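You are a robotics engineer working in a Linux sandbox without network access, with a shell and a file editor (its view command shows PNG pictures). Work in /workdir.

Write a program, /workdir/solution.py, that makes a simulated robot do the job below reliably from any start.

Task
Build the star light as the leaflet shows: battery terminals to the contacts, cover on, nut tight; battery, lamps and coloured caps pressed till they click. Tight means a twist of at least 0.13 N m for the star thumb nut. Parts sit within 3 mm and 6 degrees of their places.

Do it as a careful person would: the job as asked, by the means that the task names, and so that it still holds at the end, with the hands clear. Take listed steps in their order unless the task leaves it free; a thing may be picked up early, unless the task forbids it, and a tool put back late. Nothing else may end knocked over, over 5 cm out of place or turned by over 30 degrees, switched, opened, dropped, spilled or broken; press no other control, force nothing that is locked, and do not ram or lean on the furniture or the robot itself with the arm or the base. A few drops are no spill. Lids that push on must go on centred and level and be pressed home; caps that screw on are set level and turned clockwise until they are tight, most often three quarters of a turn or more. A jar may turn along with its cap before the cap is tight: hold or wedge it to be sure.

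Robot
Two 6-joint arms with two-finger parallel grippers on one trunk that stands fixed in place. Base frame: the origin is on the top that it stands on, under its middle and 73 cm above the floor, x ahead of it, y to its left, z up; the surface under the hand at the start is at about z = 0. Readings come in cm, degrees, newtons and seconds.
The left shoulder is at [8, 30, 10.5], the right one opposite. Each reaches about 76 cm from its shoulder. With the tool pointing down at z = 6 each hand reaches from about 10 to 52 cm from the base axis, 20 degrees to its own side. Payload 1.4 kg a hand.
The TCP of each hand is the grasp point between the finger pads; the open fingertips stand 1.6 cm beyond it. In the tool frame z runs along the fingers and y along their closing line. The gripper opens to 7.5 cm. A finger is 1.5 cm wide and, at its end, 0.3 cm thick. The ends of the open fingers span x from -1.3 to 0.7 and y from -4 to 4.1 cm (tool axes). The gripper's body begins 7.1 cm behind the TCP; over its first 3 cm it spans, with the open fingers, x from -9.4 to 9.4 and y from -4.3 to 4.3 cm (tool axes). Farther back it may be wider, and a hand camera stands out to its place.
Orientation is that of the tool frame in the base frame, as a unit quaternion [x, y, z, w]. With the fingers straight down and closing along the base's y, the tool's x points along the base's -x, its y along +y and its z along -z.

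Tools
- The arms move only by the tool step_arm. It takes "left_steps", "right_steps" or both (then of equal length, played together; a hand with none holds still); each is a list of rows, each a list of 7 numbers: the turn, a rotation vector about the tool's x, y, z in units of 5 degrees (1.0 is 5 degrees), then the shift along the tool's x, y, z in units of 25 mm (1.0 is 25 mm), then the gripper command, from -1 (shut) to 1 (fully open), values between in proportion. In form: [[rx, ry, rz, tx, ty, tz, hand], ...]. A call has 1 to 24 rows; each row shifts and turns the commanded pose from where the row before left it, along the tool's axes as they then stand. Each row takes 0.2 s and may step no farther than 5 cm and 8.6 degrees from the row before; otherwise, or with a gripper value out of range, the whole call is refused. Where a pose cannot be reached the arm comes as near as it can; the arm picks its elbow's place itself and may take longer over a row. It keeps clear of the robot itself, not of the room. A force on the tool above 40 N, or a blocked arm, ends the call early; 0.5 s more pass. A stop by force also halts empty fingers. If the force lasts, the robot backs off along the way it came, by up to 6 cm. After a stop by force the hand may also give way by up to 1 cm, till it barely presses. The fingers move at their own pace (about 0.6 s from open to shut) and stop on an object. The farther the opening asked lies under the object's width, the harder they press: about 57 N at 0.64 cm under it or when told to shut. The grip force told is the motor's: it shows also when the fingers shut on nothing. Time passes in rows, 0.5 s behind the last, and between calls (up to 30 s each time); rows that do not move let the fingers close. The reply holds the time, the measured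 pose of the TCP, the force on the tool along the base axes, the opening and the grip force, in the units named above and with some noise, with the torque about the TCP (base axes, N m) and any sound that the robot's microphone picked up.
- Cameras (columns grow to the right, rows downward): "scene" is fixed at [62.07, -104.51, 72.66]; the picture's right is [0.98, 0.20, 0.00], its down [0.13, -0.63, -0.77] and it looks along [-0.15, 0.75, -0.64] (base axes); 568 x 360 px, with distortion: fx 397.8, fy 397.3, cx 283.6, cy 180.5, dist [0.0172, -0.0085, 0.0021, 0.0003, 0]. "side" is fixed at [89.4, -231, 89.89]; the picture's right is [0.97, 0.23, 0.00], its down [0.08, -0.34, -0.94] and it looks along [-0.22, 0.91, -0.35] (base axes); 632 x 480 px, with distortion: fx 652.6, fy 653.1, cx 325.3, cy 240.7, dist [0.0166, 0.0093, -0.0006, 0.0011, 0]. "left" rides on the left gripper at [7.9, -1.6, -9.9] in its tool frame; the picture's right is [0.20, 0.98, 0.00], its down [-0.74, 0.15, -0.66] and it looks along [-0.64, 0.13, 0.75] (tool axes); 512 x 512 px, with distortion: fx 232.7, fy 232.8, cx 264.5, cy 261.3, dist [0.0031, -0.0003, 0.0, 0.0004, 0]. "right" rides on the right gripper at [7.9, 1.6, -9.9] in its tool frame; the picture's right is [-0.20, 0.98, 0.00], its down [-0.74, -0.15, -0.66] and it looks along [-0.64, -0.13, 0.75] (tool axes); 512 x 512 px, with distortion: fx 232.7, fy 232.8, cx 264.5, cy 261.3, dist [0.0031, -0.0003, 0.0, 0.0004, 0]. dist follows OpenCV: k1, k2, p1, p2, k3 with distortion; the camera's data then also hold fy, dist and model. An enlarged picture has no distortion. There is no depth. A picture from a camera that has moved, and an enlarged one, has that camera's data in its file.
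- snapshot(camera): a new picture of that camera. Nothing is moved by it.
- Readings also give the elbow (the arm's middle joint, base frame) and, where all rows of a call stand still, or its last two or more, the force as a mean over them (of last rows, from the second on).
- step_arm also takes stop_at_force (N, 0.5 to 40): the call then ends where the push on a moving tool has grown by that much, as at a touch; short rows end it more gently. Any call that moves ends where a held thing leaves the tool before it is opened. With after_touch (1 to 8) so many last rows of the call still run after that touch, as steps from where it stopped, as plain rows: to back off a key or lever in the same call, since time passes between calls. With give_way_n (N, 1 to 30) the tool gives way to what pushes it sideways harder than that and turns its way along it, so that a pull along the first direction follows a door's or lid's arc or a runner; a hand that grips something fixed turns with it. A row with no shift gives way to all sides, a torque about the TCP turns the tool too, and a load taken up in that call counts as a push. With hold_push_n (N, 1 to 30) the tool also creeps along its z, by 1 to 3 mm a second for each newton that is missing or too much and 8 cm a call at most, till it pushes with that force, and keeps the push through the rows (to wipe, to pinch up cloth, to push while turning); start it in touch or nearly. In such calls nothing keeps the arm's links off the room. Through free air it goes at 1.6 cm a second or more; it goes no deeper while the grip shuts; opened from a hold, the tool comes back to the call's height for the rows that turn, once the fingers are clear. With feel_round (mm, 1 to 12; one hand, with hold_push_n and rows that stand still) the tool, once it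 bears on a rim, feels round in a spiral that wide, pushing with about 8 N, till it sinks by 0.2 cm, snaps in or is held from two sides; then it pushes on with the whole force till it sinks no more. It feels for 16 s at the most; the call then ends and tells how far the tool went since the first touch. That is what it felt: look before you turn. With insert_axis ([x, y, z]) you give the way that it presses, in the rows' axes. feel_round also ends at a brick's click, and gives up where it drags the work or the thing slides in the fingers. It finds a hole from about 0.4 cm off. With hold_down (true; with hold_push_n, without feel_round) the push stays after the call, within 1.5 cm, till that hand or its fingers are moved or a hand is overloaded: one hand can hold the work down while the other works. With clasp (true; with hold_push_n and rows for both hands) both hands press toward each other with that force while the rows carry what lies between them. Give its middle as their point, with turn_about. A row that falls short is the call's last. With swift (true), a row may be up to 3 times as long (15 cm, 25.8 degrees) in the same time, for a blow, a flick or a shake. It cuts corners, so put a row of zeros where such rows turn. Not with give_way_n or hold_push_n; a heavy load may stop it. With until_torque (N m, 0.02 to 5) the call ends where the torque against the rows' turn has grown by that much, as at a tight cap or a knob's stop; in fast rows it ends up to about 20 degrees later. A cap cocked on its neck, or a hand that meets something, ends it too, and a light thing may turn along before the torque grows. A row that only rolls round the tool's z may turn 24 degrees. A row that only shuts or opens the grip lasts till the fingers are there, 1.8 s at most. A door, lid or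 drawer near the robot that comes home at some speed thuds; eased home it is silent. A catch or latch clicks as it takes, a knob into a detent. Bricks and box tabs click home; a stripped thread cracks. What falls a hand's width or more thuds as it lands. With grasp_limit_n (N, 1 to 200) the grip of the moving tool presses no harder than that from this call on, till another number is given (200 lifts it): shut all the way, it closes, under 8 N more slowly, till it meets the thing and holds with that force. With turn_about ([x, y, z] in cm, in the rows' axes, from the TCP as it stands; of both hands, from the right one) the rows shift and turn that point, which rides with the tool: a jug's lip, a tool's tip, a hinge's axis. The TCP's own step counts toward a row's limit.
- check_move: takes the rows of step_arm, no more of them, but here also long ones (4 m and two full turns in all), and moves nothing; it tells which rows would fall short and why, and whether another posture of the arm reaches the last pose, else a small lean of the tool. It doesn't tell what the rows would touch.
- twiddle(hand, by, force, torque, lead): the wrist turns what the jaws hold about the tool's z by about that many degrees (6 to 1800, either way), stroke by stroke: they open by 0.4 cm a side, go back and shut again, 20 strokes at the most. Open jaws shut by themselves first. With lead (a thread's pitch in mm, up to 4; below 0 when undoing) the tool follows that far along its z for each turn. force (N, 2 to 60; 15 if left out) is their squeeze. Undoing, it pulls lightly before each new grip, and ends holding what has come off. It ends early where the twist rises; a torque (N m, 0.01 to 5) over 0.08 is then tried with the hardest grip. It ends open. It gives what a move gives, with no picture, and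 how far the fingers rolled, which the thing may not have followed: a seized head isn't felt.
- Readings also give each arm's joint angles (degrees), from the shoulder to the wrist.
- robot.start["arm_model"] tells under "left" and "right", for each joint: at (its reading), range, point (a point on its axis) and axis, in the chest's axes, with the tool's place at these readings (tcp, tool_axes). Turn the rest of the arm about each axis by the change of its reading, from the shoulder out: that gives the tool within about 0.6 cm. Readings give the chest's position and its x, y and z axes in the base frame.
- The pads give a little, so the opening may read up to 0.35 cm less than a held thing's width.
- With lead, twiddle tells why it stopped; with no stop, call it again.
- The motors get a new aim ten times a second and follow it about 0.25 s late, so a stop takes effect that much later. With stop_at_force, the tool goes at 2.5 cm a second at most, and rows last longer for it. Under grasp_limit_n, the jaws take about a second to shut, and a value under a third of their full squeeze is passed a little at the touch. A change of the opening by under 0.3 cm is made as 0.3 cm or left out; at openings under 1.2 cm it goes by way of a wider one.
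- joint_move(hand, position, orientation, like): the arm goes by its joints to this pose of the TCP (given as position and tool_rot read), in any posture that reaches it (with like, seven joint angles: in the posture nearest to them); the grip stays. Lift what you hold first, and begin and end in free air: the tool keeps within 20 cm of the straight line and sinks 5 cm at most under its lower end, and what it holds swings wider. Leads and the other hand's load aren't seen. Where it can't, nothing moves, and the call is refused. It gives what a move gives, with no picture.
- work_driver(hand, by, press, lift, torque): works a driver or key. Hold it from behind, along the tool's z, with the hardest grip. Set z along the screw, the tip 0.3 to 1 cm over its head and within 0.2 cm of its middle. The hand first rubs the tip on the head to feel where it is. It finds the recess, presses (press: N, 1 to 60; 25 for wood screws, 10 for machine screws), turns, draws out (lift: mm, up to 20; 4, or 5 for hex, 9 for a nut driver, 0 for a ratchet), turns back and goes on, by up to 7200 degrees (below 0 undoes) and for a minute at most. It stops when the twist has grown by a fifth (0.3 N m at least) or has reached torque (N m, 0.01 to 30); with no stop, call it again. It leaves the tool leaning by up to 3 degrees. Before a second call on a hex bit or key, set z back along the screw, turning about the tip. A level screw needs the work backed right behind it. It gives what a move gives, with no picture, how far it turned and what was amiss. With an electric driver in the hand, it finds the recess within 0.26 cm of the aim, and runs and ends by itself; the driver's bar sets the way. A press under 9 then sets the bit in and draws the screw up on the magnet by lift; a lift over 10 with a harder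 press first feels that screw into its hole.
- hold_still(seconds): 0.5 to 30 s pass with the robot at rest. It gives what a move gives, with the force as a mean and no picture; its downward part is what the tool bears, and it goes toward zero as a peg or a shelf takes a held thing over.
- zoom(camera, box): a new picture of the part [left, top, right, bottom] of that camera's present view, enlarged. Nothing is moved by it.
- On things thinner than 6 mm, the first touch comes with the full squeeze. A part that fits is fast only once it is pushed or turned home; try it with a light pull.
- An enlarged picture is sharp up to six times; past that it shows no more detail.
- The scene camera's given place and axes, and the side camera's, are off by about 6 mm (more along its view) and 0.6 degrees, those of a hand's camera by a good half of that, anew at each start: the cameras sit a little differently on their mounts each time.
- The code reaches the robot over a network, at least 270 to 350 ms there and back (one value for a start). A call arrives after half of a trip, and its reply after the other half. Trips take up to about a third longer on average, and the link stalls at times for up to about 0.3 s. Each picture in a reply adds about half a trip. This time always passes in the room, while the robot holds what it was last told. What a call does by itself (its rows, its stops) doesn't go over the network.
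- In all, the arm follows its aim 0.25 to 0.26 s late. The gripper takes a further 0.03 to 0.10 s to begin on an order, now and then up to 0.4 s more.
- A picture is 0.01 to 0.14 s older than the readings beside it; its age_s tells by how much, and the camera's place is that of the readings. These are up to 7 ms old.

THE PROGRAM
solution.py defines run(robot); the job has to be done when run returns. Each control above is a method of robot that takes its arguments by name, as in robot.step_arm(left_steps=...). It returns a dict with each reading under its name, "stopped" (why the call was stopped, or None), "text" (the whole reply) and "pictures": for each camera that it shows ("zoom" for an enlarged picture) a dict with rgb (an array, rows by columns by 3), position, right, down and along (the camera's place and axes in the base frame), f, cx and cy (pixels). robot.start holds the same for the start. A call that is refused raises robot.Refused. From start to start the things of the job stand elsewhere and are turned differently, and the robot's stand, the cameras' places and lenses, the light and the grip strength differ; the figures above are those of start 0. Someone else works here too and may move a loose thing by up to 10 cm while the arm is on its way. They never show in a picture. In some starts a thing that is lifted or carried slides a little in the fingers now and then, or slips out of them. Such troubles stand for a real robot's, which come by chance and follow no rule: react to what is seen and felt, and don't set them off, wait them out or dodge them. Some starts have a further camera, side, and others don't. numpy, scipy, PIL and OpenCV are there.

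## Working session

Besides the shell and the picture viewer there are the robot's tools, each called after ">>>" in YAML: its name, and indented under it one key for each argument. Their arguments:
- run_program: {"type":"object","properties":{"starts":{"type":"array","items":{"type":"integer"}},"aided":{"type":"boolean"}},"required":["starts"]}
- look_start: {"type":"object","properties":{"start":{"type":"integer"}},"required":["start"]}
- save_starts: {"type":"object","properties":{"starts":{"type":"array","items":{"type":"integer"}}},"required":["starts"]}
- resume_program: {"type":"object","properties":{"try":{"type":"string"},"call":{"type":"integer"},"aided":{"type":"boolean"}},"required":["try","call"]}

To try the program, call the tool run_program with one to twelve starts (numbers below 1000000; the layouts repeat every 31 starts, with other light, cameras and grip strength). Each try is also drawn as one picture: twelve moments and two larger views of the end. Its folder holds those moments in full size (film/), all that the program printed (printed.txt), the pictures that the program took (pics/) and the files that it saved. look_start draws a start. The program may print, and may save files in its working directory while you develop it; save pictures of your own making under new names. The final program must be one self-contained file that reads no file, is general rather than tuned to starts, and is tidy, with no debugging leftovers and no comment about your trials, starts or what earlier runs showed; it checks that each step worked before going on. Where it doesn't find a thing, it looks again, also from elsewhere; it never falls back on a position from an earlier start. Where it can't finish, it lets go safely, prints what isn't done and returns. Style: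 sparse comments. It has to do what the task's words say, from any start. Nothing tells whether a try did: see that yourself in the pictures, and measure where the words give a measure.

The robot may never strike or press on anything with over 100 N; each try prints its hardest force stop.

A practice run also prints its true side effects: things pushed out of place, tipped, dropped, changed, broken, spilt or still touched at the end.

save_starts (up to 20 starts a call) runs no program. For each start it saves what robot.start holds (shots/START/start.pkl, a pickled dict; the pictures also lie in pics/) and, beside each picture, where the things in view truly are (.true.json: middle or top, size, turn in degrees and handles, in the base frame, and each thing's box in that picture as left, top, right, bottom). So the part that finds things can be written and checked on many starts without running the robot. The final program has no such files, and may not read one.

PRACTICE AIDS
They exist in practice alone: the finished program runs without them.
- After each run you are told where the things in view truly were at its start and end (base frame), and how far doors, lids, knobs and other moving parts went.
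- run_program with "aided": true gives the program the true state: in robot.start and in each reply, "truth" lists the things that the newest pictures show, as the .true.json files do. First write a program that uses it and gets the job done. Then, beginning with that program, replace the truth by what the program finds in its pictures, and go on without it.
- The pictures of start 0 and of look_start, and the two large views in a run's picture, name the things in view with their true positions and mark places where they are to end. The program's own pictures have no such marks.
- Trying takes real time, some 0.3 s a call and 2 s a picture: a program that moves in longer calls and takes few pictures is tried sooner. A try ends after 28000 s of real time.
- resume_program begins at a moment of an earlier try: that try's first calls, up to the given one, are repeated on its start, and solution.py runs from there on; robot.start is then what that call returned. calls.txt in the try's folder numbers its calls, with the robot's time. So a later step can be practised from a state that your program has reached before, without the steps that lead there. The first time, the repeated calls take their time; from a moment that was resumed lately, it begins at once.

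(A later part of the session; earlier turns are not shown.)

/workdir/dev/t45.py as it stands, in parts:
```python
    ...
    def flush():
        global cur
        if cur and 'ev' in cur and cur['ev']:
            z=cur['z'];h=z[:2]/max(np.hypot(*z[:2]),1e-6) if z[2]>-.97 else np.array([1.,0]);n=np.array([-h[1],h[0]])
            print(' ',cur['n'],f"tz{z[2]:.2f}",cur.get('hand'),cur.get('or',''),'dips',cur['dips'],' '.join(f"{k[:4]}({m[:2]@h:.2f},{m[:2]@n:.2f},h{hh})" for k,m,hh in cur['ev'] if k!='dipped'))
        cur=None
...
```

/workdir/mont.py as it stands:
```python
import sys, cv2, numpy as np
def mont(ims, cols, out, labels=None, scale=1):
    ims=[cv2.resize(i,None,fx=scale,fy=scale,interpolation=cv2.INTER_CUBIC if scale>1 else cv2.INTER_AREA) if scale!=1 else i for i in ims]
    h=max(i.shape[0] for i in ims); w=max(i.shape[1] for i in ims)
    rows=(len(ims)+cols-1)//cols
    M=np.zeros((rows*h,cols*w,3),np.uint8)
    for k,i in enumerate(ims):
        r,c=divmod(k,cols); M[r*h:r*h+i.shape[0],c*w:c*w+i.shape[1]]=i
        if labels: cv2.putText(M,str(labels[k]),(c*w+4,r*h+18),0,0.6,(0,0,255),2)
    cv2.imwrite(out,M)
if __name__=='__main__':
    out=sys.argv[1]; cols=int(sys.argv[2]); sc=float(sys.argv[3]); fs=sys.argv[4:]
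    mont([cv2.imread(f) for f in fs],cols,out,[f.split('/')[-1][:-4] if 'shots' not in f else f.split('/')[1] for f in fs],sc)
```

View /workdir/m.png

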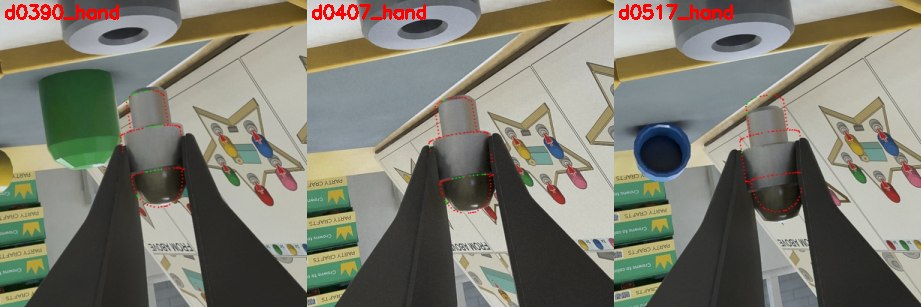

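```bash
cd /workdir && ./L 030_start14 "^\[326 " 150 | grep -v "lower\|  dip \|CHECKP\|fingers\|survey\|cand \|sink" | sed -n 1,75p
```

```text
[326 617s] bring lamp [-4.24 -1.15 -0.48 2.56 -1.16 1.84 -0.67 2.33 -0.68 2.32] [-0. 0. -1.]
[330 623s] in hand lamp 0.26 0.19 [-0.05 0. 0.01 -0.02 -0.7 0.01] at [-0.16 0. 1.06] 1.43
[330 623s] or 0.33 0.29 [ 0.21 0.18 0.28 -20.24 17.72 -5.4 ]
[332 623s] sight 0.77 657 [-0.18 0.25 -0.15 -0.19 0.14 0.52]
[335 629s] dip [-0.15 0.08 0. ] 0.2
[336 630s] dip [-0.12 0.04 0. ] 0.24
[337 632s] dip [0.04 0.14 0. ] 0.42
[338 633s] dip [ 0.01 -0.03 -0. ] 0.29
[339 636s] STOP step_arm stopped in row 5 (right hand): the force on the tool changed by as much as was asked; the commanded pose now lies on the row'
[339 636s] dipped [-0.09 -0.2 1.04] 1.06 [-1.6 -0.9 0.9]
[340 638s] sunk [-0.03 -0.18 1. ] 1.12 [-0.6 0. 4.7]
[341 655s] felt [ 0.01 -0.13 0.85] 1.2 [ 2.5 1.3 12.9]
[342 672s] felt [-0.05 -0.1 0.88] 0.96 [-5.9 -4.1 3.2]
[342 672s] TROUBLE the lamp did not go in
[344 675s] bring lamp [-4.42 -1.33 -0.79 2.25 -1.21 1.78 -0.55 2.45 -0.64 2.36] [-0. 0. -1.]
[348 679s] in hand lamp 0.17 0.13 [-0.25 0.05 0.01 -0.02 -0.04 0.01] at [-0.32 0.05 0.94] 1.43
[348 679s] or 0.35 0.26 [ -0.19 0.01 0.05 -1.22 -17.78 0.52]
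[350 679s] sight 0.74 652 [-0.03 0.2 -0.04 -0.11 0.14 0.27]
[353 684s] dip [-0.03 0.01 0. ] 0.34
[355 688s] STOP step_arm stopped in row 1 (right hand): the force on the tool changed by as much as was asked; the commanded pose now lies on the row'
[355 688s] dipped [0. 0.34 0.93] 0.93 [-6.3 -3.8 -1.7]
[356 690s] sunk [-0.05 0.09 0.7 ] 0.73 [-6.4 -2.8 1.1]
[357 707s] felt [-0.01 0.13 0.56] 0.8 [-6.2 -4.2 9. ]
[358 724s] felt [-0.13 0.2 0.57] 0.71 [-5.1 -4.2 5. ]
[359 726s] press 10 [-0.09 9.23 5.79] [-5.7 -4.8 6.9] 1.4
[360 728s] press 17 [0.27 9.13 5.42] [ 1.6 -0.2 17.1] 1.43
[361 730s] press 24 [0.61 9.06 4.73] [-1.9 -2.2 23.2] 1.43
[362 732s] press 30 [0.58 8.89 4.12] [-2.6 -1.4 27.6] 1.43
[363 734s] press 30 [0.6 8.86 3.9 ] [-5.9 -2.6 28. ] 1.43
[369 740s] sight 0.71 649 [-0.08 0.2 -0.18 -0.18 0.13 0.24]
[369 740s] sits lamp 0.0 0.0 [0. 0. 0. 0. 0. 0.]
[370 740s] confirm lamp 0.0 0.24 [0. 0. 0. 0. 0. 0.] [-0.11 9.07 4.22] [0. 0. 1.]
[370 740s] TROUBLE the lamp does not sit right
[377 749s] CHOOSE lamp [11.5 14.68 8.91 24.14 13.36]
[381 765s] confirm lamp 0.65 0.63 [ 0.07 -0.05 0.15 2.17 -1.37 -0.1 ] [-33.77 -11.53 1.55] [-0.96 -0.27 0.01]
[381 765s] plan lamp 9.5 open 3.17 width 1.57 False tool z [-0.08 -0.23 -0.97] y [-0.94 0.35 -0. ] [-0.11 -0.08 -0.18 -0.45 -2.43 1.66]
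[388 777s] at grip [-0.05 0.01 -0.04] [0.06 0.24 0.48] [ 0. -0.2 1.8]
[389 779s] closed 1.43 1.57 22.6 [-0.07 0.07 -0.14]
[390 781s] set down lamp 2.5 [-22. -10. 1.68] [-1. 0. 0.] [-0.27 0.02 -0.96] [-0.94 -0.34 0. ]
[395 791s] CHOOSE lamp [12.23 14.51 2.53 23.92 13.34]
[401 803s] confirm lamp 0.6 0.61 [ 0.03 -0.18 0.17 -0.98 0.11 -0.01] [-21.9 -10.22 1.66] [-1. -0. -0.]
[401 803s] plan lamp 1.5 open 3.17 width 1.57 True tool z [-0.67 0.23 -0.7 ] y [-0.33 -0.95 0. ] [ 0.14 0.18 -0.13 -0.68 -0.4 -0.67]
[405 813s] at grip [-0. 0.05 0.02] [-0.15 0.04 -0.35] [ 1.3 -0.6 1.8]
[406 815s] closed 1.46 1.57 23.7 [ 0.04 0.08 -0.03]
[407 817s] bring lamp [ inf 3.63 0. 3. 1.21 3.31 -0.06 2.94 0.07 3.07] [ 0.67 -0.24 -0.71]
[411 824s] in hand lamp 0.51 0.4 [ 0.06 0.02 0.01 -0.03 0.17 -0. ] at [-0.06 0.02 1.26] 1.46
[411 824s] or 0.56 0.43 [ 0.15 -0.02 0.01 3.46 8.55 -0.15]
[413 824s] sight 0.86 706 [-0.16 0.5 -0.07 -0.15 -0.12 0.63]
[416 829s] dip [ 0.02 -0.12 0. ] 0.41
[417 831s] dip [ 0.02 -0.09 0. ] 0.34
[418 832s] dip [-0.11 0.34 0. ] 0.31
[419 834s] dip [-0.03 -0.17 -0. ] 0.27
[420 835s] dip [ 0.03 -0.06 0. ] 0.25
[421 836s] dip [ 0.03 -0.07 -0. ] 0.25
[424 841s] dipped [ 0.06 -0.01 0.3 ] 0.33 [-0.8 -0.1 1.3]
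[425 843s] sunk [ 0.13 -0.04 0.16] 0.3 [-3.4 0. 5.2]
[431 850s] sight 0.82 892 [ 0.12 0.3 -0.1 0.02 -0.06 0.07]
[431 850s] sits lamp 0.7 0.75 [ 0.01 -0.02 0.18 1.04 -0.39 -0.3 ]
[439 861s] at grip [-0.07 0.02 0.1 ] [ 0.01 -0.19 0.01] [ 0.7 -0.1 0.7]
[440 863s] closed 1.43 1.57 31.4 [-0.09 0.04 0.09]
[441 865s] bring lamp [-3.33 -1.23 -0.48 2.57 -1.06 1.94 -0.67 2.33 -0.67 2.33] [-0. 0. -1.]
[445 871s] in hand lamp 0.38 0.33 [-0.02 0. 0.01 0.02 -0.7 -0.01] at [0.02 0. 1.34] 1.43
[445 871s] or 0.41 0.37 [-0.02 -0. 0.03 0.04 -1.8 0.12]
[447 871s] sight 0.75 677 [-0.15 0.28 -0.15 -0.21 0.04 0.48]
[450 876s] dip [ 0.07 -0.08 0. ] 0.05
[451 878s] dip [-0.1 0.04 -0. ] 0.11
[452 879s] dip [-0.09 0.05 0. ] 0.12
[453 880s] dip [ 0.02 -0.1 0. ] 0.09
[454 882s] dip [0.03 0.17 0. ] 0.31
[455 883s] STOP step_arm stopped in row 3 (right hand): the force on the tool changed by as much as was asked; the commanded pose now lies on the row'
[455 883s] dipped [ 0.02 -0.04 1.21] 1.21 [-4.3 -2. -3.1]
[456 885s] sunk [ 0.16 -0.08 0.28] 0.31 [3.2 1.2 1.1]
[457 887s] press 10 [-0.03 9.09 5.49] [0.4 0.4 7.9] 1.43
[458 889s] press 17 [0.01 9.06 5.31] [-0.3 2. 18. ] 1.43
[459 891s] SOUND heard snap
```

```bash
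cd /workdir && ./L 030_start10 "^\[269 " 150 | grep -v "lower\|  dip \|CHECKP\|fingers\|cand \|sink" | sed -n 1,40p;  ./L 030_start10 "^\[530 " 170 | grep -v "lower\|  dip \|CHECKP\|fingers\|sink" | sed -n 1,40p
```

```text
[269 501s] bring lamp [ inf inf inf inf inf 5.66 inf 4.57 inf 5.24] [ 0.75 -0.13 -0.65]
[273 508s] in hand lamp 0.32 0.23 [0.11 0.07 0.02 0.18 0.46 0.04] at [0.22 0.07 1.08] 1.39
[273 508s] or 0.51 0.45 [ 0.35 -0.03 0.35 5.67 12.82 -1.51]
[273 508s] bring lamp [-2.83 -0.8 inf inf 0.77 2.77 1.29 3.29 1.11 3.11] [ 0.59 -0.1 -0.8 ]
[277 513s] in hand lamp 0.51 0.37 [ 0. -0.02 0.02 0.12 0.36 0. ] at [ 0.2 -0.04 1.47] 1.39
[277 513s] or 0.55 0.42 [ 0. -0.04 0.21 0.72 0.78 -0.55]
[279 513s] sight 0.87 553 [-0.09 0.09 -0.26 -0.11 0.23 0.04]
[282 518s] dip [-0.06 0.22 -0. ] 0.45
[283 520s] dip [-0.05 0.09 0. ] 0.27
[284 521s] dip [-0.04 0.13 -0. ] 0.29
[285 522s] dip [-0.07 0.07 -0. ] 0.29
[286 524s] dip [ 0.06 0.01 -0. ] 0.3
[287 525s] dip [0.05 0.01 0. ] 0.31
[289 528s] dipped [ 0.11 -0.16 1.13] 1.25 [-1.5 -0.4 4.6]
[290 530s] sunk [ 0.21 -0.13 1.06] 1.24 [-0.6 0.7 6.7]
[291 547s] felt [-0.06 -0.06 0.75] 1.02 [ 6. -0.7 10.1]
[292 564s] felt [ 0.53 -0.04 -0.12] 0.21 [-6.9 -3.4 12.2]
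[298 572s] sight 0.77 582 [-0.35 0.06 -0.24 -0.08 0.22 1.94]
[298 572s] sits lamp 0.03 0.03 [-0.09 0.1 0.11 -0.34 -0.45 0.01]
[299 572s] confirm lamp 0.02 0.31 [-0.1 -0.04 -0.01 0.1 -0.13 0.01] [-0.74 8.85 4.21] [0. 0. 1.]
[299 572s] TROUBLE the lamp does not sit right
[304 580s] survey [ 23.29 25.65 66.64 72.71 90.26 -13.31] ['lamp']
[307 586s] survey [ 8.18 31.04 61.52 76.61 70.81 31.33] ['lamp']
[311 594s] survey [ 5.97 27.39 68.88 73.67 70.41 89.03] ['lamp']
[316 602s] survey [-18.52 18.89 89.93 78.22 55.46 66.04] ['lamp']
[318 602s] CHOOSE lamp [11.19 5.37 15.36 15.48 18.03]
[323 620s] confirm lamp 0.53 0.52 [-0.09 -0.01 0.02 -0.09 0.08 -0. ] [-29.15 -10.17 1.78] [-1. 0. -0.]
[323 620s] plan lamp 4.4 open 3.17 width 1.57 True tool z [-0.67 -0.25 -0.7 ] y [ 0.36 -0.93 -0. ] [ 0.02 0.01 -0.01 -0.03 -0.48 -0.03]
[330 631s] at grip [ 0. -0.08 -0.06] [-0.12 0.81 -0.04] [-0.5 0. 2.2]
[331 633s] closed 1.39 1.57 21.7 [-0.05 -0.05 -0.16]
[332 634s] bring lamp [ inf 4.28 inf inf 1.89 3.99 -0.04 2.96 1.18 3.46] [ 0.71 -0.1 -0.7 ]
[336 641s] in hand lamp 0.4 0.29 [ 0.19 0.04 0.01 0.04 -0.21 -0.02] at [0.01 0.04 1.18] 1.39
[336 641s] or 0.53 0.43 [ 0.31 -0.02 0.1 4.06 8.49 1.24]
[338 641s] sight 0.86 706 [-0.46 0.24 -0.14 -0.35 -0.02 2.28]
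[341 646s] dip [-0.03 0. 0. ] 0.45
[342 648s] dipped [ 0.17 -0.14 0.97] 1.05 [-2.2 -1.6 3.1]
[343 650s] sunk [ 0.22 -0.17 0.93] 1.09 [-2.9 6.7 6.2]
[344 654s] STOP step_arm stopped in row 3 (right hand): it sank and bears again, or is held from two sides; the commanded pose is now the measured one
[344 654s] felt [ 0.36 -0.12 0.27] 0.33 [-2.4 -0.8 2.4]
[350 663s] sight 0.77 841 [-0.21 0.18 -0.12 0.06 -0.16 1.95]
[530 985s] STOP step_arm stopped in row 3 (right hand): it sank and bears again, or is held from two sides; the commanded pose is now the measured one
[530 985s] felt [-0.09 0.29 0.13] 0.19 [-2.7 -0.1 2.1]
[535 994s] survey [ 16.76 -27.23 117.55 73.77 59.77 10.2 ] ['lamp']
[536 994s] cand lamp [-24.06 13.37 1.67] lamp 0.1 2
[537 994s] cand lamp [-20.71 12.9 1.67] lamp 0.07 2
[538 994s] cand lamp [-11.04 12.75 1.67] lamp 0.1 2
[539 994s] cand lamp [-15.49 -16.29 1.67] lamp 0.5 2
[543 1008s] sight 0.84 657 [-0.12 0.22 -0.24 -0.28 0.17 1.71]
[543 1008s] sits lamp 0.66 0.67 [-0.01 0.04 0.22 -1.45 -1.47 -0.12]
[547 1014s] at grip [-0.07 0.02 0.02] [ 0.09 -0.29 0.07] [-0.5 0. 1.6]
[548 1016s] closed 1.43 1.57 33.2 [ 0.03 0.05 -0.12]
[549 1018s] press 10 [ 5.25 -6.66 5.22] [-4.1 -1.2 7.7] 1.43
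[550 1020s] press 17 [ 5.21 -6.67 5.15] [-2.5 -2.4 14.9] 1.43
[551 1022s] press 24 [ 5.1 -6.77 4.93] [-1.3 -4.7 25.4] 1.43
[552 1024s] SOUND heard snap
[552 1024s] press 30 [ 4.97 -6.87 4.48] [-2.6 -5.9 28.4] 1.43
[558 1029s] sight 0.81 686 [-0.38 0.28 -0.15 -0.34 0.33 2.15]
[558 1029s] sits lamp 0.7 0.7 [-0.03 0.06 0.18 -1.57 -0.92 -0.03]
[558 1029s] CHOOSE lamp [ 9.1 18.09]
[562 1038s] confirm lamp 0.0 0.0 [0. 0. 0. 0. 0. 0.] [-47.19 -11.12 0.79] [-1. 0. 0.]
[563 1038s] cand lamp [-44.11 -10.91 1.67] lamp 0.32 2
[563 1038s] TROUBLE the lamp has moved
[565 1044s] TROUBLE no free way
[566 1047s] TROUBLE no free way
[567 1049s] TROUBLE no free way
[568 1051s] TROUBLE no free way
[569 1054s] TROUBLE no free way
[570 1056s] TROUBLE no free way
[571 1058s] TROUBLE no free way
[572 1060s] TROUBLE no free way
[573 1063s] TROUBLE no free way
[574 1065s] TROUBLE no free way
[575 1067s] TROUBLE no free way
[576 1070s] TROUBLE no free way
[577 1072s] TROUBLE no free way
[578 1074s] TROUBLE no free way
```

```bash
cd /workdir && sed -i "s/ for k,m,hh in cur\['ev'\] if k!='dipped'))/ for k,m,hh in cur['ev']))/" dev/t45.py && for r in 030 032; do python3 dev/t45.py $r lamp | sed 's/ at\[.*dips/ dips/' | cut -c1-200; done | grep -v runs | sort -k2,2 | head -60
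```

```text
  61 tz-0.63 m0.4 dips 5 dipp(0.08,-0.04,h1.26) sunk(0.12,-0.03,h1.27) felt(0.05,-0.09,h0.5)
  300 tz-0.64 m0.43 dips 3 dipp(0.09,0.08,h1.14) sunk(0.11,0.07,h1.11) felt(0.12,0.04,h0.33)
  373 tz-0.64 m0.44 dips 1 dipp(0.19,0.01,h1.11) sunk(0.23,0.03,h1.14) felt(0.39,-0.10,h0.3)
  494 tz-0.64 m0.45 dips 1 dipp(0.23,0.19,h1.01) sunk(0.27,0.18,h1.09) felt(0.29,-0.02,h0.22)
  727 tz-0.64 m0.41 dips 2 dipp(0.03,0.04,h0.41) sunk(0.23,0.08,h0.33)
  127 tz-0.65 m0.42 dips 2 dipp(0.13,-0.03,h1.18) sunk(0.20,-0.01,h1.25) felt(0.05,-0.06,h0.6)
  659 tz-0.65 m0.44 dips 4 dipp(0.11,-0.06,h0.82) sunk(0.15,-0.07,h0.84) felt(0.18,0.06,h0.19)
  332 tz-0.70 m0.4 dips 1 dipp(0.19,-0.11,h1.05) sunk(0.24,-0.14,h1.09) felt(0.37,-0.07,h0.33)
  392 tz-0.70 m0.4 dips 2 dipp(0.01,-0.04,h0.32) sunk(0.15,-0.02,h0.35)
  543 tz-0.70 m0.42 dips 1 dipp(0.22,-0.03,h1.43) sunk(0.22,-0.04,h1.41) felt(0.25,0.03,h0.58)
  134 tz-0.71 m0.41 dips 6 dipp(0.14,-0.01,h1.15) sunk(0.18,-0.03,h1.16) felt(0.31,0.00,h0.33)
  265 tz-0.71 m0.47 dips 3 dipp(0.10,0.01,h0.96) sunk(0.16,-0.00,h1.06) felt(0.26,0.03,h0.27)
  270 tz-0.71 m0.41 dips 2 dipp(0.10,-0.03,h1.25) sunk(0.11,-0.03,h1.26) felt(0.13,-0.05,h0.46)
  322 tz-0.71 m0.47 dips 1 dipp(0.13,-0.06,h0.31) sunk(0.18,-0.06,h0.26)
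  328 tz-0.71 m0.48 dips 1 dipp(0.19,0.01,h1.22) sunk(0.25,-0.01,h1.27) felt(0.20,-0.05,h0.37)
  407 tz-0.71 m0.51 dips 6 dipp(0.06,0.01,h0.33) sunk(0.14,0.01,h0.3)
  449 tz-0.71 m0.51 dips 5 dipp(0.06,0.04,h0.31) sunk(0.15,0.04,h0.15)
  452 tz-0.71 m0.49 dips 1 dipp(0.18,-0.07,h0.6) sunk(0.10,0.00,h0.04)
  509 tz-0.71 m0.45 dips 1 dipp(0.11,0.13,h1.07) sunk(0.16,0.07,h1.19) felt(0.32,0.01,h0.28)
  512 tz-0.71 m0.48 dips 6 dipp(0.12,0.10,h1.05) sunk(0.15,0.09,h1.03) felt(0.30,-0.02,h0.19)
  556 tz-0.71 m0.46 dips 1 dipp(0.20,0.04,h1.03) sunk(0.26,0.01,h1.03) felt(0.17,-0.05,h0.38)
  58 tz-0.71 m0.41 dips 4 dipp(0.08,0.05,h1.14) sunk(0.12,0.04,h1.19) felt(0.01,-0.02,h0.39)
  391 tz-0.72 m0.46 dips 1 dipp(-0.03,-0.04,h0.45) sunk(0.13,0.02,h0.14)
  409 tz-0.72 m0.47 dips 1 dipp(0.13,0.09,h0.99) sunk(0.22,0.06,h1.03) felt(0.36,-0.03,h0.15)
  443 tz-0.72 m0.57 dips 2 dipp(0.17,0.12,h0.77) sunk(0.25,0.18,h0.74) felt(0.21,-0.00,h0.37)
  310 tz-0.77 m0.54 dips 1 dipp(0.04,-0.02,h0.36) sunk(0.09,-0.00,h0.24)
  514 tz-0.77 m0.56 dips 5 dipp(0.11,0.05,h1.16) sunk(0.19,0.05,h1.21) felt(0.23,-0.06,h0.39)
  265 tz-0.78 m0.49 dips 1 dipp(0.21,-0.04,h1.25) sunk(0.23,-0.03,h1.24) felt(0.20,-0.02,h0.41)
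  273 tz-0.80 m0.51 dips 6 dipp(0.14,-0.14,h1.25) sunk(0.23,-0.09,h1.24) felt(-0.05,-0.07,h1.02) felt(0.53,0.05,h0.21)
  159 tz-1.00 m0.39 dips 4 dipp(0.11,0.01,h0.32) sunk(0.13,-0.05,h0.29)
  291 tz-1.00 m0.3 dips 3 dipp(0.02,-0.02,h1.0) sunk(0.10,-0.04,h0.4)
  295 tz-1.00 m0.3 dips 2 dipp(0.08,0.08,h1.0) sunk(0.06,0.04,h0.8) felt(0.05,-0.04,h0.25)
  326 tz-1.00 m0.26 dips 4 dipp(-0.09,-0.20,h1.06) sunk(-0.03,-0.18,h1.12) felt(0.01,-0.13,h1.2) felt(-0.05,-0.10,h0.96)
  344 tz-1.00 m0.17 dips 1 dipp(0.00,0.34,h0.93) sunk(-0.05,0.09,h0.73) felt(-0.01,0.13,h0.8) felt(-0.13,0.20,h0.71)
  346 tz-1.00 m0.4 dips 2 dipp(-0.03,0.01,h0.63) sunk(-0.17,0.06,h0.26)
  357 tz-1.00 m0.45 dips 1 dipp(0.03,0.01,h0.34) sunk(-0.02,0.00,h0.31)
  441 tz-1.00 m0.38 dips 5 dipp(0.02,-0.04,h1.21) sunk(0.16,-0.08,h0.31)
  455 tz-1.00 m0.37 dips 3 dipp(0.02,-0.03,h1.41) sunk(-0.04,-0.27,h1.19) felt(0.08,-0.27,h1.23) felt(0.10,0.08,h0.23)
  91 tz-1.00 m0.34 dips 1 dipp(-0.08,0.02,h0.37) sunk(0.04,-0.05,h0.23)
  94 tz-1.00 m0.43 dips 5 dipp(-0.10,0.00,h0.29) sunk(-0.10,0.03,h0.28)
```

```bash
cd /workdir && for k in cap nut cover battery; do echo $k; for r in 030 022 023; do python3 dev/t45.py $r $k | sed 's/ at\[.*dips/ dips/' | cut -c1-200; done | grep -v runs | awk '/felt/{print; next}{n++}END{print n" direct"}'; done; grep -h "STOP" runs/030_*/log.txt | sed 's/.*hand): //' | cut -c1-70 | sort | uniq -c
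```

```text
cap
  771 tz-0.70 m0.78 dips 1 dipp(0.25,0.10,h1.22) sunk(0.40,0.04,h1.13) felt(0.53,-0.01,h0.34)
  946 tz-0.70 m0.81 dips 5 dipp(0.28,0.05,h1.51) sunk(0.29,0.06,h1.54) felt(0.27,0.25,h0.23)
  784 tz-0.77 m0.66 dips 6 dipp(0.10,0.05,h1.32) sunk(0.15,0.05,h1.31) felt(0.31,0.02,h0.43)
  696 tz-0.87 m0.72 dips 0 sunk(0.28,0.01,h1.7) felt(0.77,-0.01,h0.46)
  566 tz-0.77 m0.77 dips 0 sunk(0.12,0.02,h1.13) felt(0.22,-0.03,h0.29)
  605 tz-0.77 m0.72 dips 0 sunk(0.39,0.11,h1.47) felt(0.34,0.03,h0.23)
  642 tz-0.65 m0.7 dips 0 sunk(0.24,-0.08,h1.14) felt(0.72,0.02,h0.43)
  518 tz-0.78 m0.71 dips 0 sunk(0.30,0.11,h1.16) felt(0.25,0.07,h0.3)
  722 tz-0.94 m0.67 dips 1 dipp(1.50,0.24,h2.7) sunk(1.77,0.25,h2.35) felt(2.10,0.29,h0.99) felt(2.36,0.29,h0.99)
  776 tz-0.79 m0.78 dips 6 dipp(0.22,0.07,h1.61) sunk(0.24,0.07,h1.6) felt(0.52,0.26,h1.6) felt(0.15,0.80,h0.31)
  484 tz-0.72 m0.82 dips 2 dipp(0.19,-0.18,h1.12) sunk(0.26,-0.01,h1.09) felt(0.33,0.02,h0.28)
  676 tz-0.64 m0.65 dips 6 dipp(0.16,-0.04,h1.05) sunk(0.22,-0.05,h1.01) felt(0.19,-0.03,h0.26)
33 direct
nut
  115 tz-1.00 m0.35 dips 0 sunk(0.01,-0.12,h0.7) felt(0.16,-0.21,h0.32)
  94 tz-1.00 m0.42 dips 0 sunk(0.17,0.21,h0.89) felt(0.13,0.27,h0.87) felt(0.00,0.21,h0.9)
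  102 tz-1.00 m0.34 dips 0 sunk(-0.01,-0.01,h0.7) felt(0.00,-0.02,h0.62)
  182 tz-1.00 m0.34 dips 3 dipp(-0.10,-0.04,h1.03) sunk(-0.05,-0.06,h1.03) felt(0.16,0.07,h0.39)
13 direct
cover
  93 tz-1.00 m0.71 dips 4 dipp(0.00,-0.07,h0.57) sunk(-0.01,-0.07,h0.63) felt(0.21,-0.01,h-0.02)
  90 tz-1.00 m0.73 dips 4 dipp(0.00,-0.03,h0.65) sunk(0.03,-0.04,h0.61) felt(-0.02,-0.01,h0.03)
  103 tz-1.00 m0.78 dips 0 sunk(-0.02,0.05,h1.02) felt(0.18,-0.07,h0.49) felt(0.27,-0.43,h0.5)
  153 tz-1.00 m0.7 dips 2 dipp(-0.03,-0.06,h0.47) sunk(-0.01,-0.08,h0.48) felt(-0.15,-0.02,h-0.07)
  93 tz-1.00 m0.74 dips 3 dipp(0.07,0.04,h0.55) sunk(0.09,0.03,h0.54) felt(-0.12,0.12,h-0.02)
11 direct
battery
  47 tz-1.00 m0.62 dips 0 sunk(0.00,-0.17,h0.57) felt(0.06,-0.19,h0.67) felt(-0.13,-0.15,h0.65)
  62 tz-1.00 m0.68 dips 0 sunk(-0.07,-0.12,h0.57) felt(0.01,-0.17,h0.5) felt(-0.24,-0.19,h0.56)
  45 tz-1.00 m0.62 dips 0 sunk(0.02,0.05,h0.89) felt(0.04,0.11,h0.4)
18 direct
     22 it sank and bears again, or is held from two sides; the commanded pose
     32 the force on the tool changed by as much as was asked; the commanded p
      1 the force on the tool passed its limit at 40 N (the readings are from 
      2 the held thing left the tool; the commanded pose is now the measured o
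      5 the torque grew by the amount asked; the commanded pose is now the mea
```

```bash
cd /workdir && ls runs/030_start10/pics | sed -n 1,400p | awk -F_ '$1>=296 && $1<=318' | grep png | tr '\n' ' '; python3 mont.py m.png 3 1 runs/030_start10/pics/29[79]*png runs/030_start10/pics/304*png runs/030_start10/pics/307*png runs/030_start10/pics/311*png runs/030_start10/pics/316*png
```

```text
299_right.png 300_zoom.png 303_right.png 304_zoom.png 315_zoom.png [ WARN:0@0.026] global loadsave.cpp:275 findDecoder imread_('runs/030_start10/pics/307*png'): can't open/read file: check file path/integrity
[ WARN:0@0.026] global loadsave.cpp:275 findDecoder imread_('runs/030_start10/pics/311*png'): can't open/read file: check file path/integrity
[ WARN:0@0.026] global loadsave.cpp:275 findDecoder imread_('runs/030_start10/pics/316*png'): can't open/read file: check file path/integrity
Traceback (most recent call last):
  File "/workdir/mont.py", line 13, in <module>
    mont([cv2.imread(f) for f in fs],cols,out,[f.split('/')[-1][:-4] if 'shots' not in f else f.split('/')[1] for f in fs],sc)
    ~~~~^^^^^^^^^^^^^^^^^^^^^^^^^^^^^^^^^^^^^^^^^^^^^^^^^^^^^^^^^^^^^^^^^^^^^^^^^^^^^^^^^^^^^^^^^^^^^^^^^^^^^^^^^^^^^^^^^^^^^^
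  File "/workdir/mont.py", line 4, in mont
    h=max(i.shape[0] for i in ims); w=max(i.shape[1] for i in ims)
  File "/workdir/mont.py", line 4, in <genexpr>
    h=max(i.shape[0] for i in ims); w=max(i.shape[1] for i in ims)
          ^^^^^^^
AttributeError: 'NoneType' object has no attribute 'shape'
```

```bash
cd /workdir && ls runs/030_start10/pics | grep png | awk -F_ '$1>=296 && $1<=325' | tr '\n' ' '; python3 mont.py m.png 3 1 $(ls runs/030_start10/pics/*png | awk -F'[/_]' '$5>=299 && $5<=322' | head -9)
```

```text
299_right.png 300_zoom.png 303_right.png 304_zoom.png 315_zoom.png 319_zoom.png 320_right.png 321_zoom.png 
```

View /workdir/m.png

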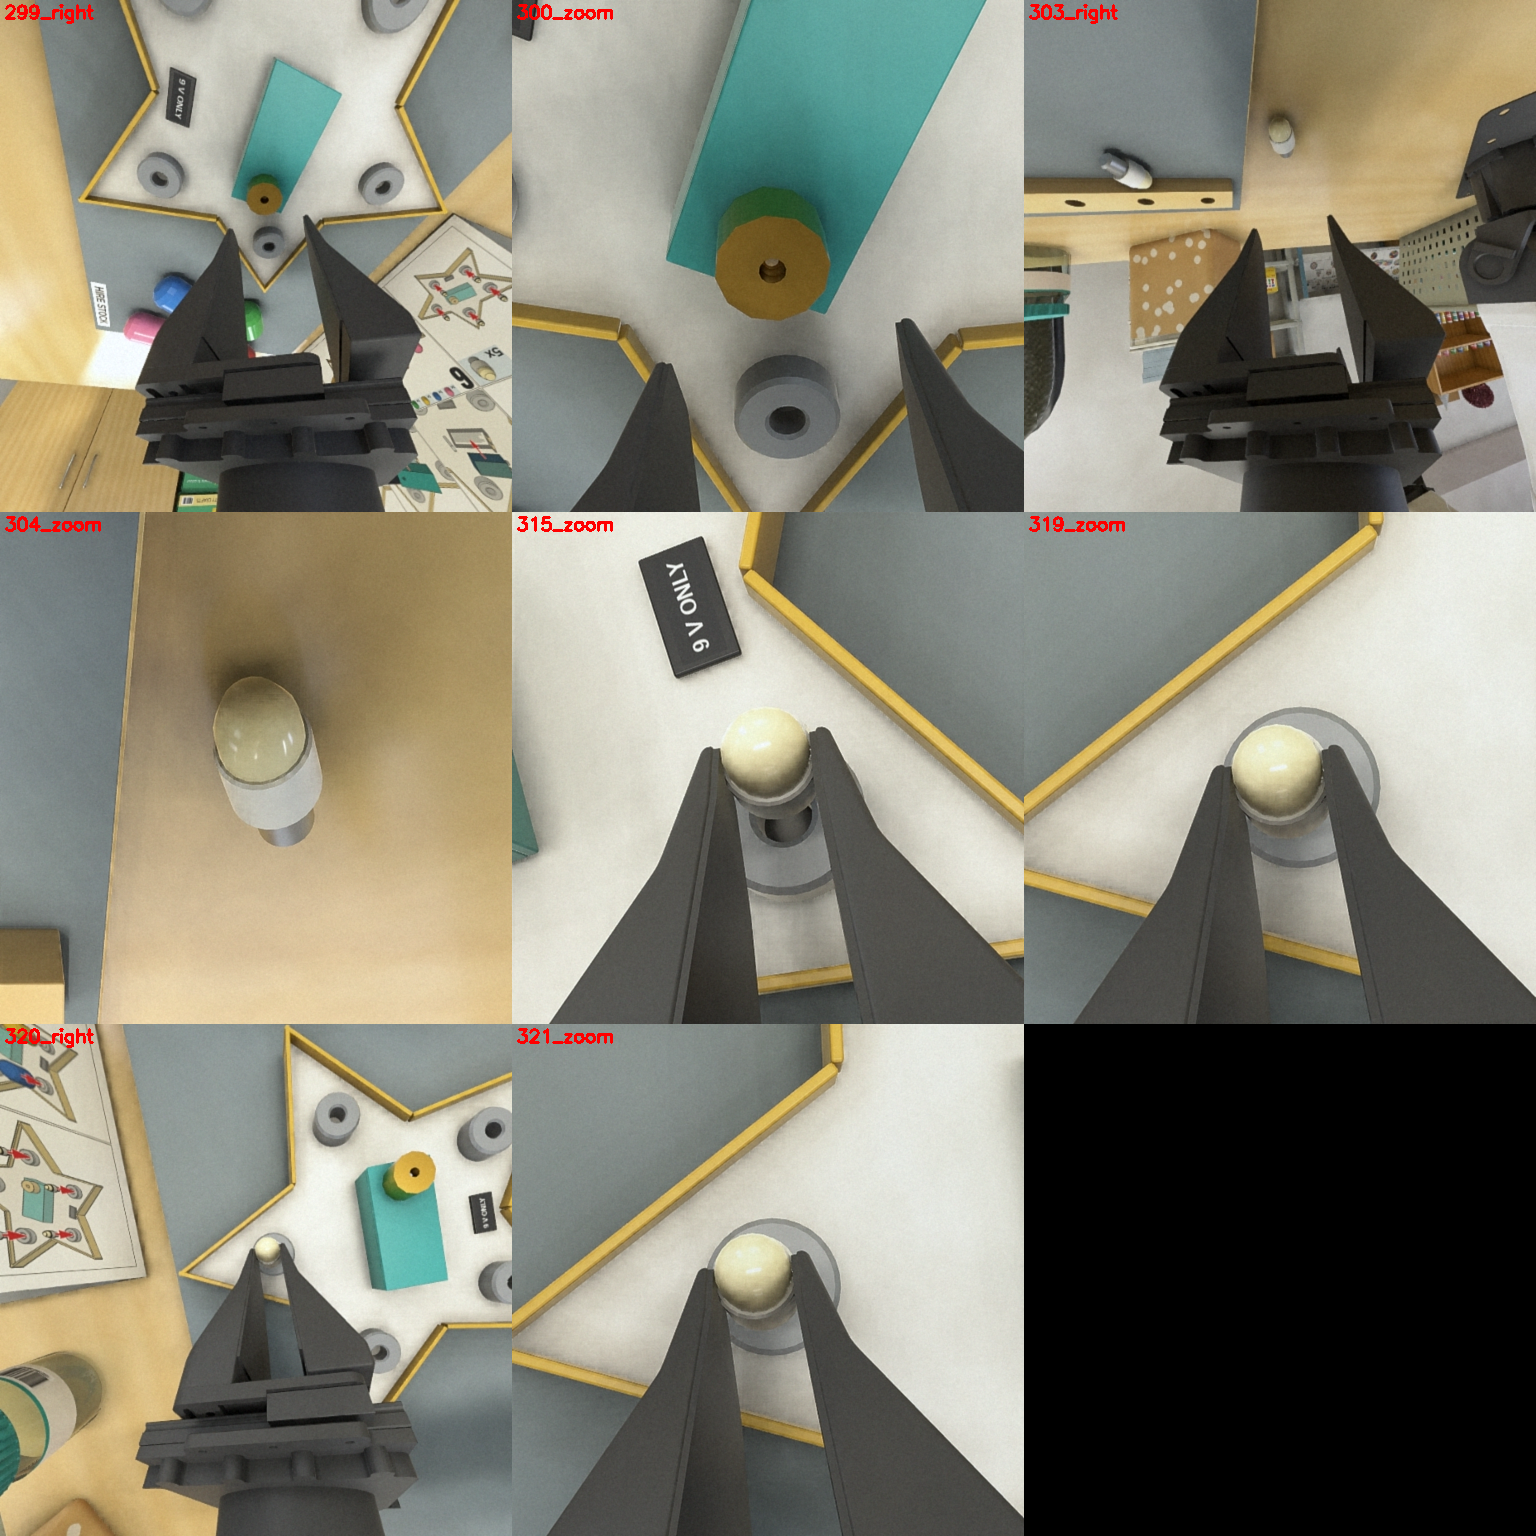

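```bash
cd /workdir && ls runs/030_start10/pics | grep png | awk -F_ '$1>=322 && $1<=372' | tr '\n' ' '; python3 mont.py m.png 3 1 $(ls runs/030_start10/pics/*right.png | awk -F'[/_]' '$5>=330 && $5<=372' | head -6)
```

```text
341_right.png 342_zoom.png 343_zoom.png 348_right.png 351_right.png 352_zoom.png 356_right.png 357_zoom.png 358_zoom.png 361_right.png 362_zoom.png 363_zoom.png 367_right.png 368_zoom.png 
```

View /workdir/m.png

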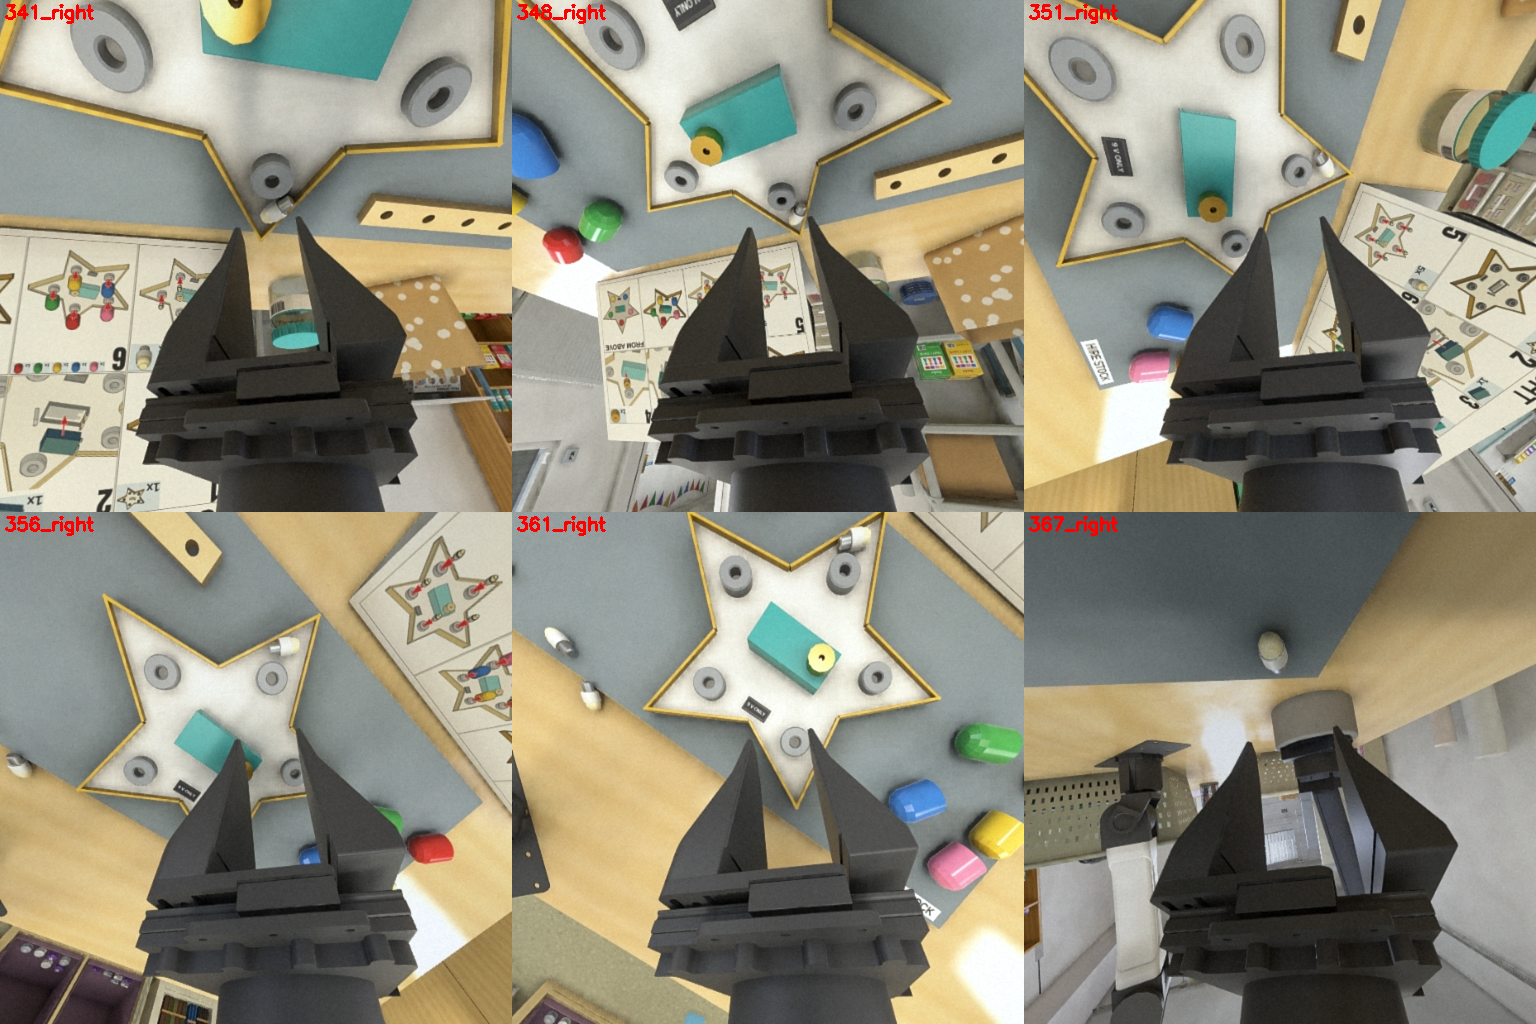

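```bash
cd /workdir && ./L 030_start10 "^\[299 " 150 | head -22;  ./L 030_start21 "" 170 | grep -B12 -A6 "TROUBLE\|left the tool" | grep -v "lower\|  dip \|CHECKP\|fingers\|sink" | head -70; python3 mont.py m.png 3 1 runs/030_start10/pics/3{43,52,57,58,62,63}_zoom.png
```

```text
[299 572s] confirm lamp 0.02 0.31 [-0.1 -0.04 -0.01 0.1 -0.13 0.01] [-0.74 8.85 4.21] [0. 0. 1.]
[299 572s] TROUBLE the lamp does not sit right
[304 580s] survey [ 23.29 25.65 66.64 72.71 90.26 -13.31] ['lamp']
[307 586s] survey [ 8.18 31.04 61.52 76.61 70.81 31.33] ['lamp']
[308 586s] cand lamp [ 25.54 -13.31 1.67] lamp 0.24 5
[311 594s] survey [ 5.97 27.39 68.88 73.67 70.41 89.03] ['lamp']
[312 594s] cand lamp [-0.65 12.98 1.67] lamp 0.3 4
[313 594s] cand lamp [33.92 18.62 1.67] lamp 0.24 4
[316 602s] survey [-18.52 18.89 89.93 78.22 55.46 66.04] ['lamp']
[317 602s] cand lamp [-1.06 13.93 1.67] lamp 0.26 3
[318 602s] cand lamp [-22.13 -12.57 1.67] lamp 0.39 3
[318 602s] CHECKPOINT ['nut']
[318 602s] CHOOSE lamp [11.19 5.37 15.36 15.48 18.03]
[323 620s] confirm lamp 0.53 0.52 [-0.09 -0.01 0.02 -0.09 0.08 -0. ] [-29.15 -10.17 1.78] [-1. 0. -0.]
[323 620s] plan lamp 4.4 open 3.17 width 1.57 True tool z [-0.67 -0.25 -0.7 ] y [ 0.36 -0.93 -0. ] [ 0.02 0.01 -0.01 -0.03 -0.48 -0.03]
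[324 624s] lower 2.2 [-0.13 0.13 2.41] [-0.07 0.81 0.34] [-1.3 0.2 1.3]
[325 626s] lower 1.1 [ 0.04 -0.05 1.11] [-0.06 0.73 0.45] [-0.6 -0.1 0.7]
[326 627s] lower 0.5 [0.1 0.02 0.49] [-0.11 0.72 0.34] [0. 0.2 2.2]
[327 628s] lower+ [-0.05 0.11 0.42] [ 0.01 0.89 -0.09]
[328 629s] lower+ [-0.02 -0. 0.36] [-0.06 0.78 0.09]
[330 631s] at grip [ 0. -0.08 -0.06] [-0.12 0.81 -0.04] [-0.5 0. 2.2]
[331 633s] closed 1.39 1.57 21.7 [-0.05 -0.05 -0.16]
[341 639s] CHOOSE lamp [8.81 9.04 2.65]
[345 649s] confirm lamp 0.27 0.28 [ 0.03 -0.01 0.12 0.79 0.37 -0.17] [-29.23 18.67 0.85] [-0.94 -0.28 0.19]
[346 649s] confirm lamp 0.26 0.3 [ 0.01 0.01 0.07 -0.9 -0.04 0.16] [-29.19 18.6 0.85] [-0.94 -0.28 0.19]
[346 649s] plan lamp 4.4 open 2.27 width 1.57 True tool z [-0.31 0.56 -0.77] y [-0.88 -0.48 0. ] [ 0.2 0.02 -0.14 0.22 -0.71 0.27]
[353 662s] at grip [0.01 0.1 0.07] [0.2 0.61 0.18] [1. 1.9 2.4]
[354 664s] closed 0.0 1.57 40.1 [0.02 0.27 0.13]
[354 664s] TROUBLE the lamp was not gripped
[359 672s] survey [ 68.72 18.88 76.42 69.81 90.59 -71.2 ] ['lamp']
[360 672s] cand lamp [-29.4 19.55 1.67] lamp 0.52 1
[360 672s] CHOOSE lamp [ 8.83 8.92 21.55]
[364 681s] confirm lamp 0.56 0.53 [-0. -0.09 0.09 -0.48 -0.22 0.03] [-22.74 3.45 1.68] [-1. 0. 0.01]
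[364 681s] plan lamp 8.3 open 3.17 width 1.57 False tool z [-0. 0.02 -1. ] y [-0.99 -0.1 0. ] [-0.08 -0.09 -0.01 -0. -0.68 -0.33]
--
[481 880s] SOUND heard snap
[481 880s] press 30 [7.87 2.79 4.72] [-2.9 -1. 26.9] 1.43
[487 886s] sight 0.81 534 [-0. 0.28 -0.17 -0.27 0.03 0.6 ]
[487 886s] sits lamp 0.61 0.69 [-0.08 -0.03 0.17 1. -1.88 -0. ]
[487 886s] CHOOSE lamp [21.95]
[491 893s] confirm lamp 0.47 0.43 [ 0.22 -0.13 -0.05 -0.57 0.07 -0. ] [-29.85 20.14 0.56] [-1. 0. 0.01]
[491 893s] plan lamp 20.4 open 3.95 width 2.95 False tool z [ 0.26 0.22 -0.94] y [ 0.66 -0.75 0. ] [ -0.71 0.21 0.21 -41.63 13.74 -163.27]
[496 905s] cand lamp [-22.52 17.84 1.67] lamp 0.25 0
[497 905s] confirm lamp 0.58 0.56 [ 0. -0. 0.05 1.5 0.05 0. ] [-29.85 20.08 0.77] [-1. 0. 0.]
[497 905s] plan lamp 17.3 open 2.02 width 1.57 True tool z [-0.45 0.54 -0.71] y [-0.77 -0.64 0. ] [ 0.3 1.13 0.4 20.82 -50.23 93.17]
[501 916s] confirm lamp 0.22 0.2 [ 0.1 0.26 0.04 -0.57 -0.18 -0.01] [-29.62 20.22 0.68] [-1. 0. 0.]
[501 916s] TROUBLE the lamp has moved
[506 927s] survey [ 68.72 18.88 76.42 69.81 90.59 -71.2 ] ['lamp']
[507 927s] cand lamp [-29.41 19.64 1.67] lamp 0.51 1
[507 927s] CHOOSE lamp [18.08]
[511 934s] cand lamp [-24.72 18.07 1.67] lamp 0.26 0
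[512 934s] confirm lamp 0.58 0.55 [ 0. 0.06 0.1 1.1 0.11 -0. ] [-29.61 20.21 0.77] [-1. 0. 0.]
--
[826 1474s] CHOOSE yellow cap [5.14]
[830 1482s] cand lamp [33.12 6.63 1.67] lamp 0.35 0
[831 1482s] confirm yellow cap 0.66 0.65 [ 0.16 -0.26 0.14 -0.22 -0.92 0.1 ] [35.93 5.63 1.75] [-1. -0. -0.]
[831 1482s] plan yellow cap 5.1 open 5.43 width 3.83 True tool z [ 0.68 0.36 -0.64] y [-0.33 0.93 0.17] [ 0.1 0.27 -0.09 -0.06 1.4 -0.05]
[835 1494s] at grip [-0.01 0.02 -0.07] [-0.79 -0.32 0.44] [-1.2 0.7 1.7]
[836 1496s] closed 3.73 3.83 19.8 [ 0.08 -0.11 -0.28]
[837 1498s] bring yellow cap [0.54 3.54] [-0.4 0.49 -0.77]
[838 1502s] STOP step_arm stopped in row 10 (right hand): the held thing left the tool; the commanded pose is now the measured one
[838 1502s] TROUBLE stopped on the way: stopped in row 10 (right hand): the held thing left the tool; the commanded pose is now the measured one
[843 1508s] survey [-10.84 38.24 47.04 80.15 89.2 72.05] ['yellow cap']
[844 1508s] cand yellow cap [15.41 -0.79 2.37] yellow cap 1.19 1
[844 1508s] CHOOSE yellow cap [9.61]
[848 1516s] confirm yellow cap 0.93 0.93 [ 0. -0.04 0.05 0.04 0.16 -0. ] [15.61 -0.81 2.8 ] [-1. 0. -0.01]
[848 1516s] plan yellow cap 9.2 open 5.43 width 3.83 False tool z [ 0.22 0.11 -0.97] y [-0.43 0.9 -0. ] [-0.02 -0.04 0. 0.01 0.26 0.03]
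```

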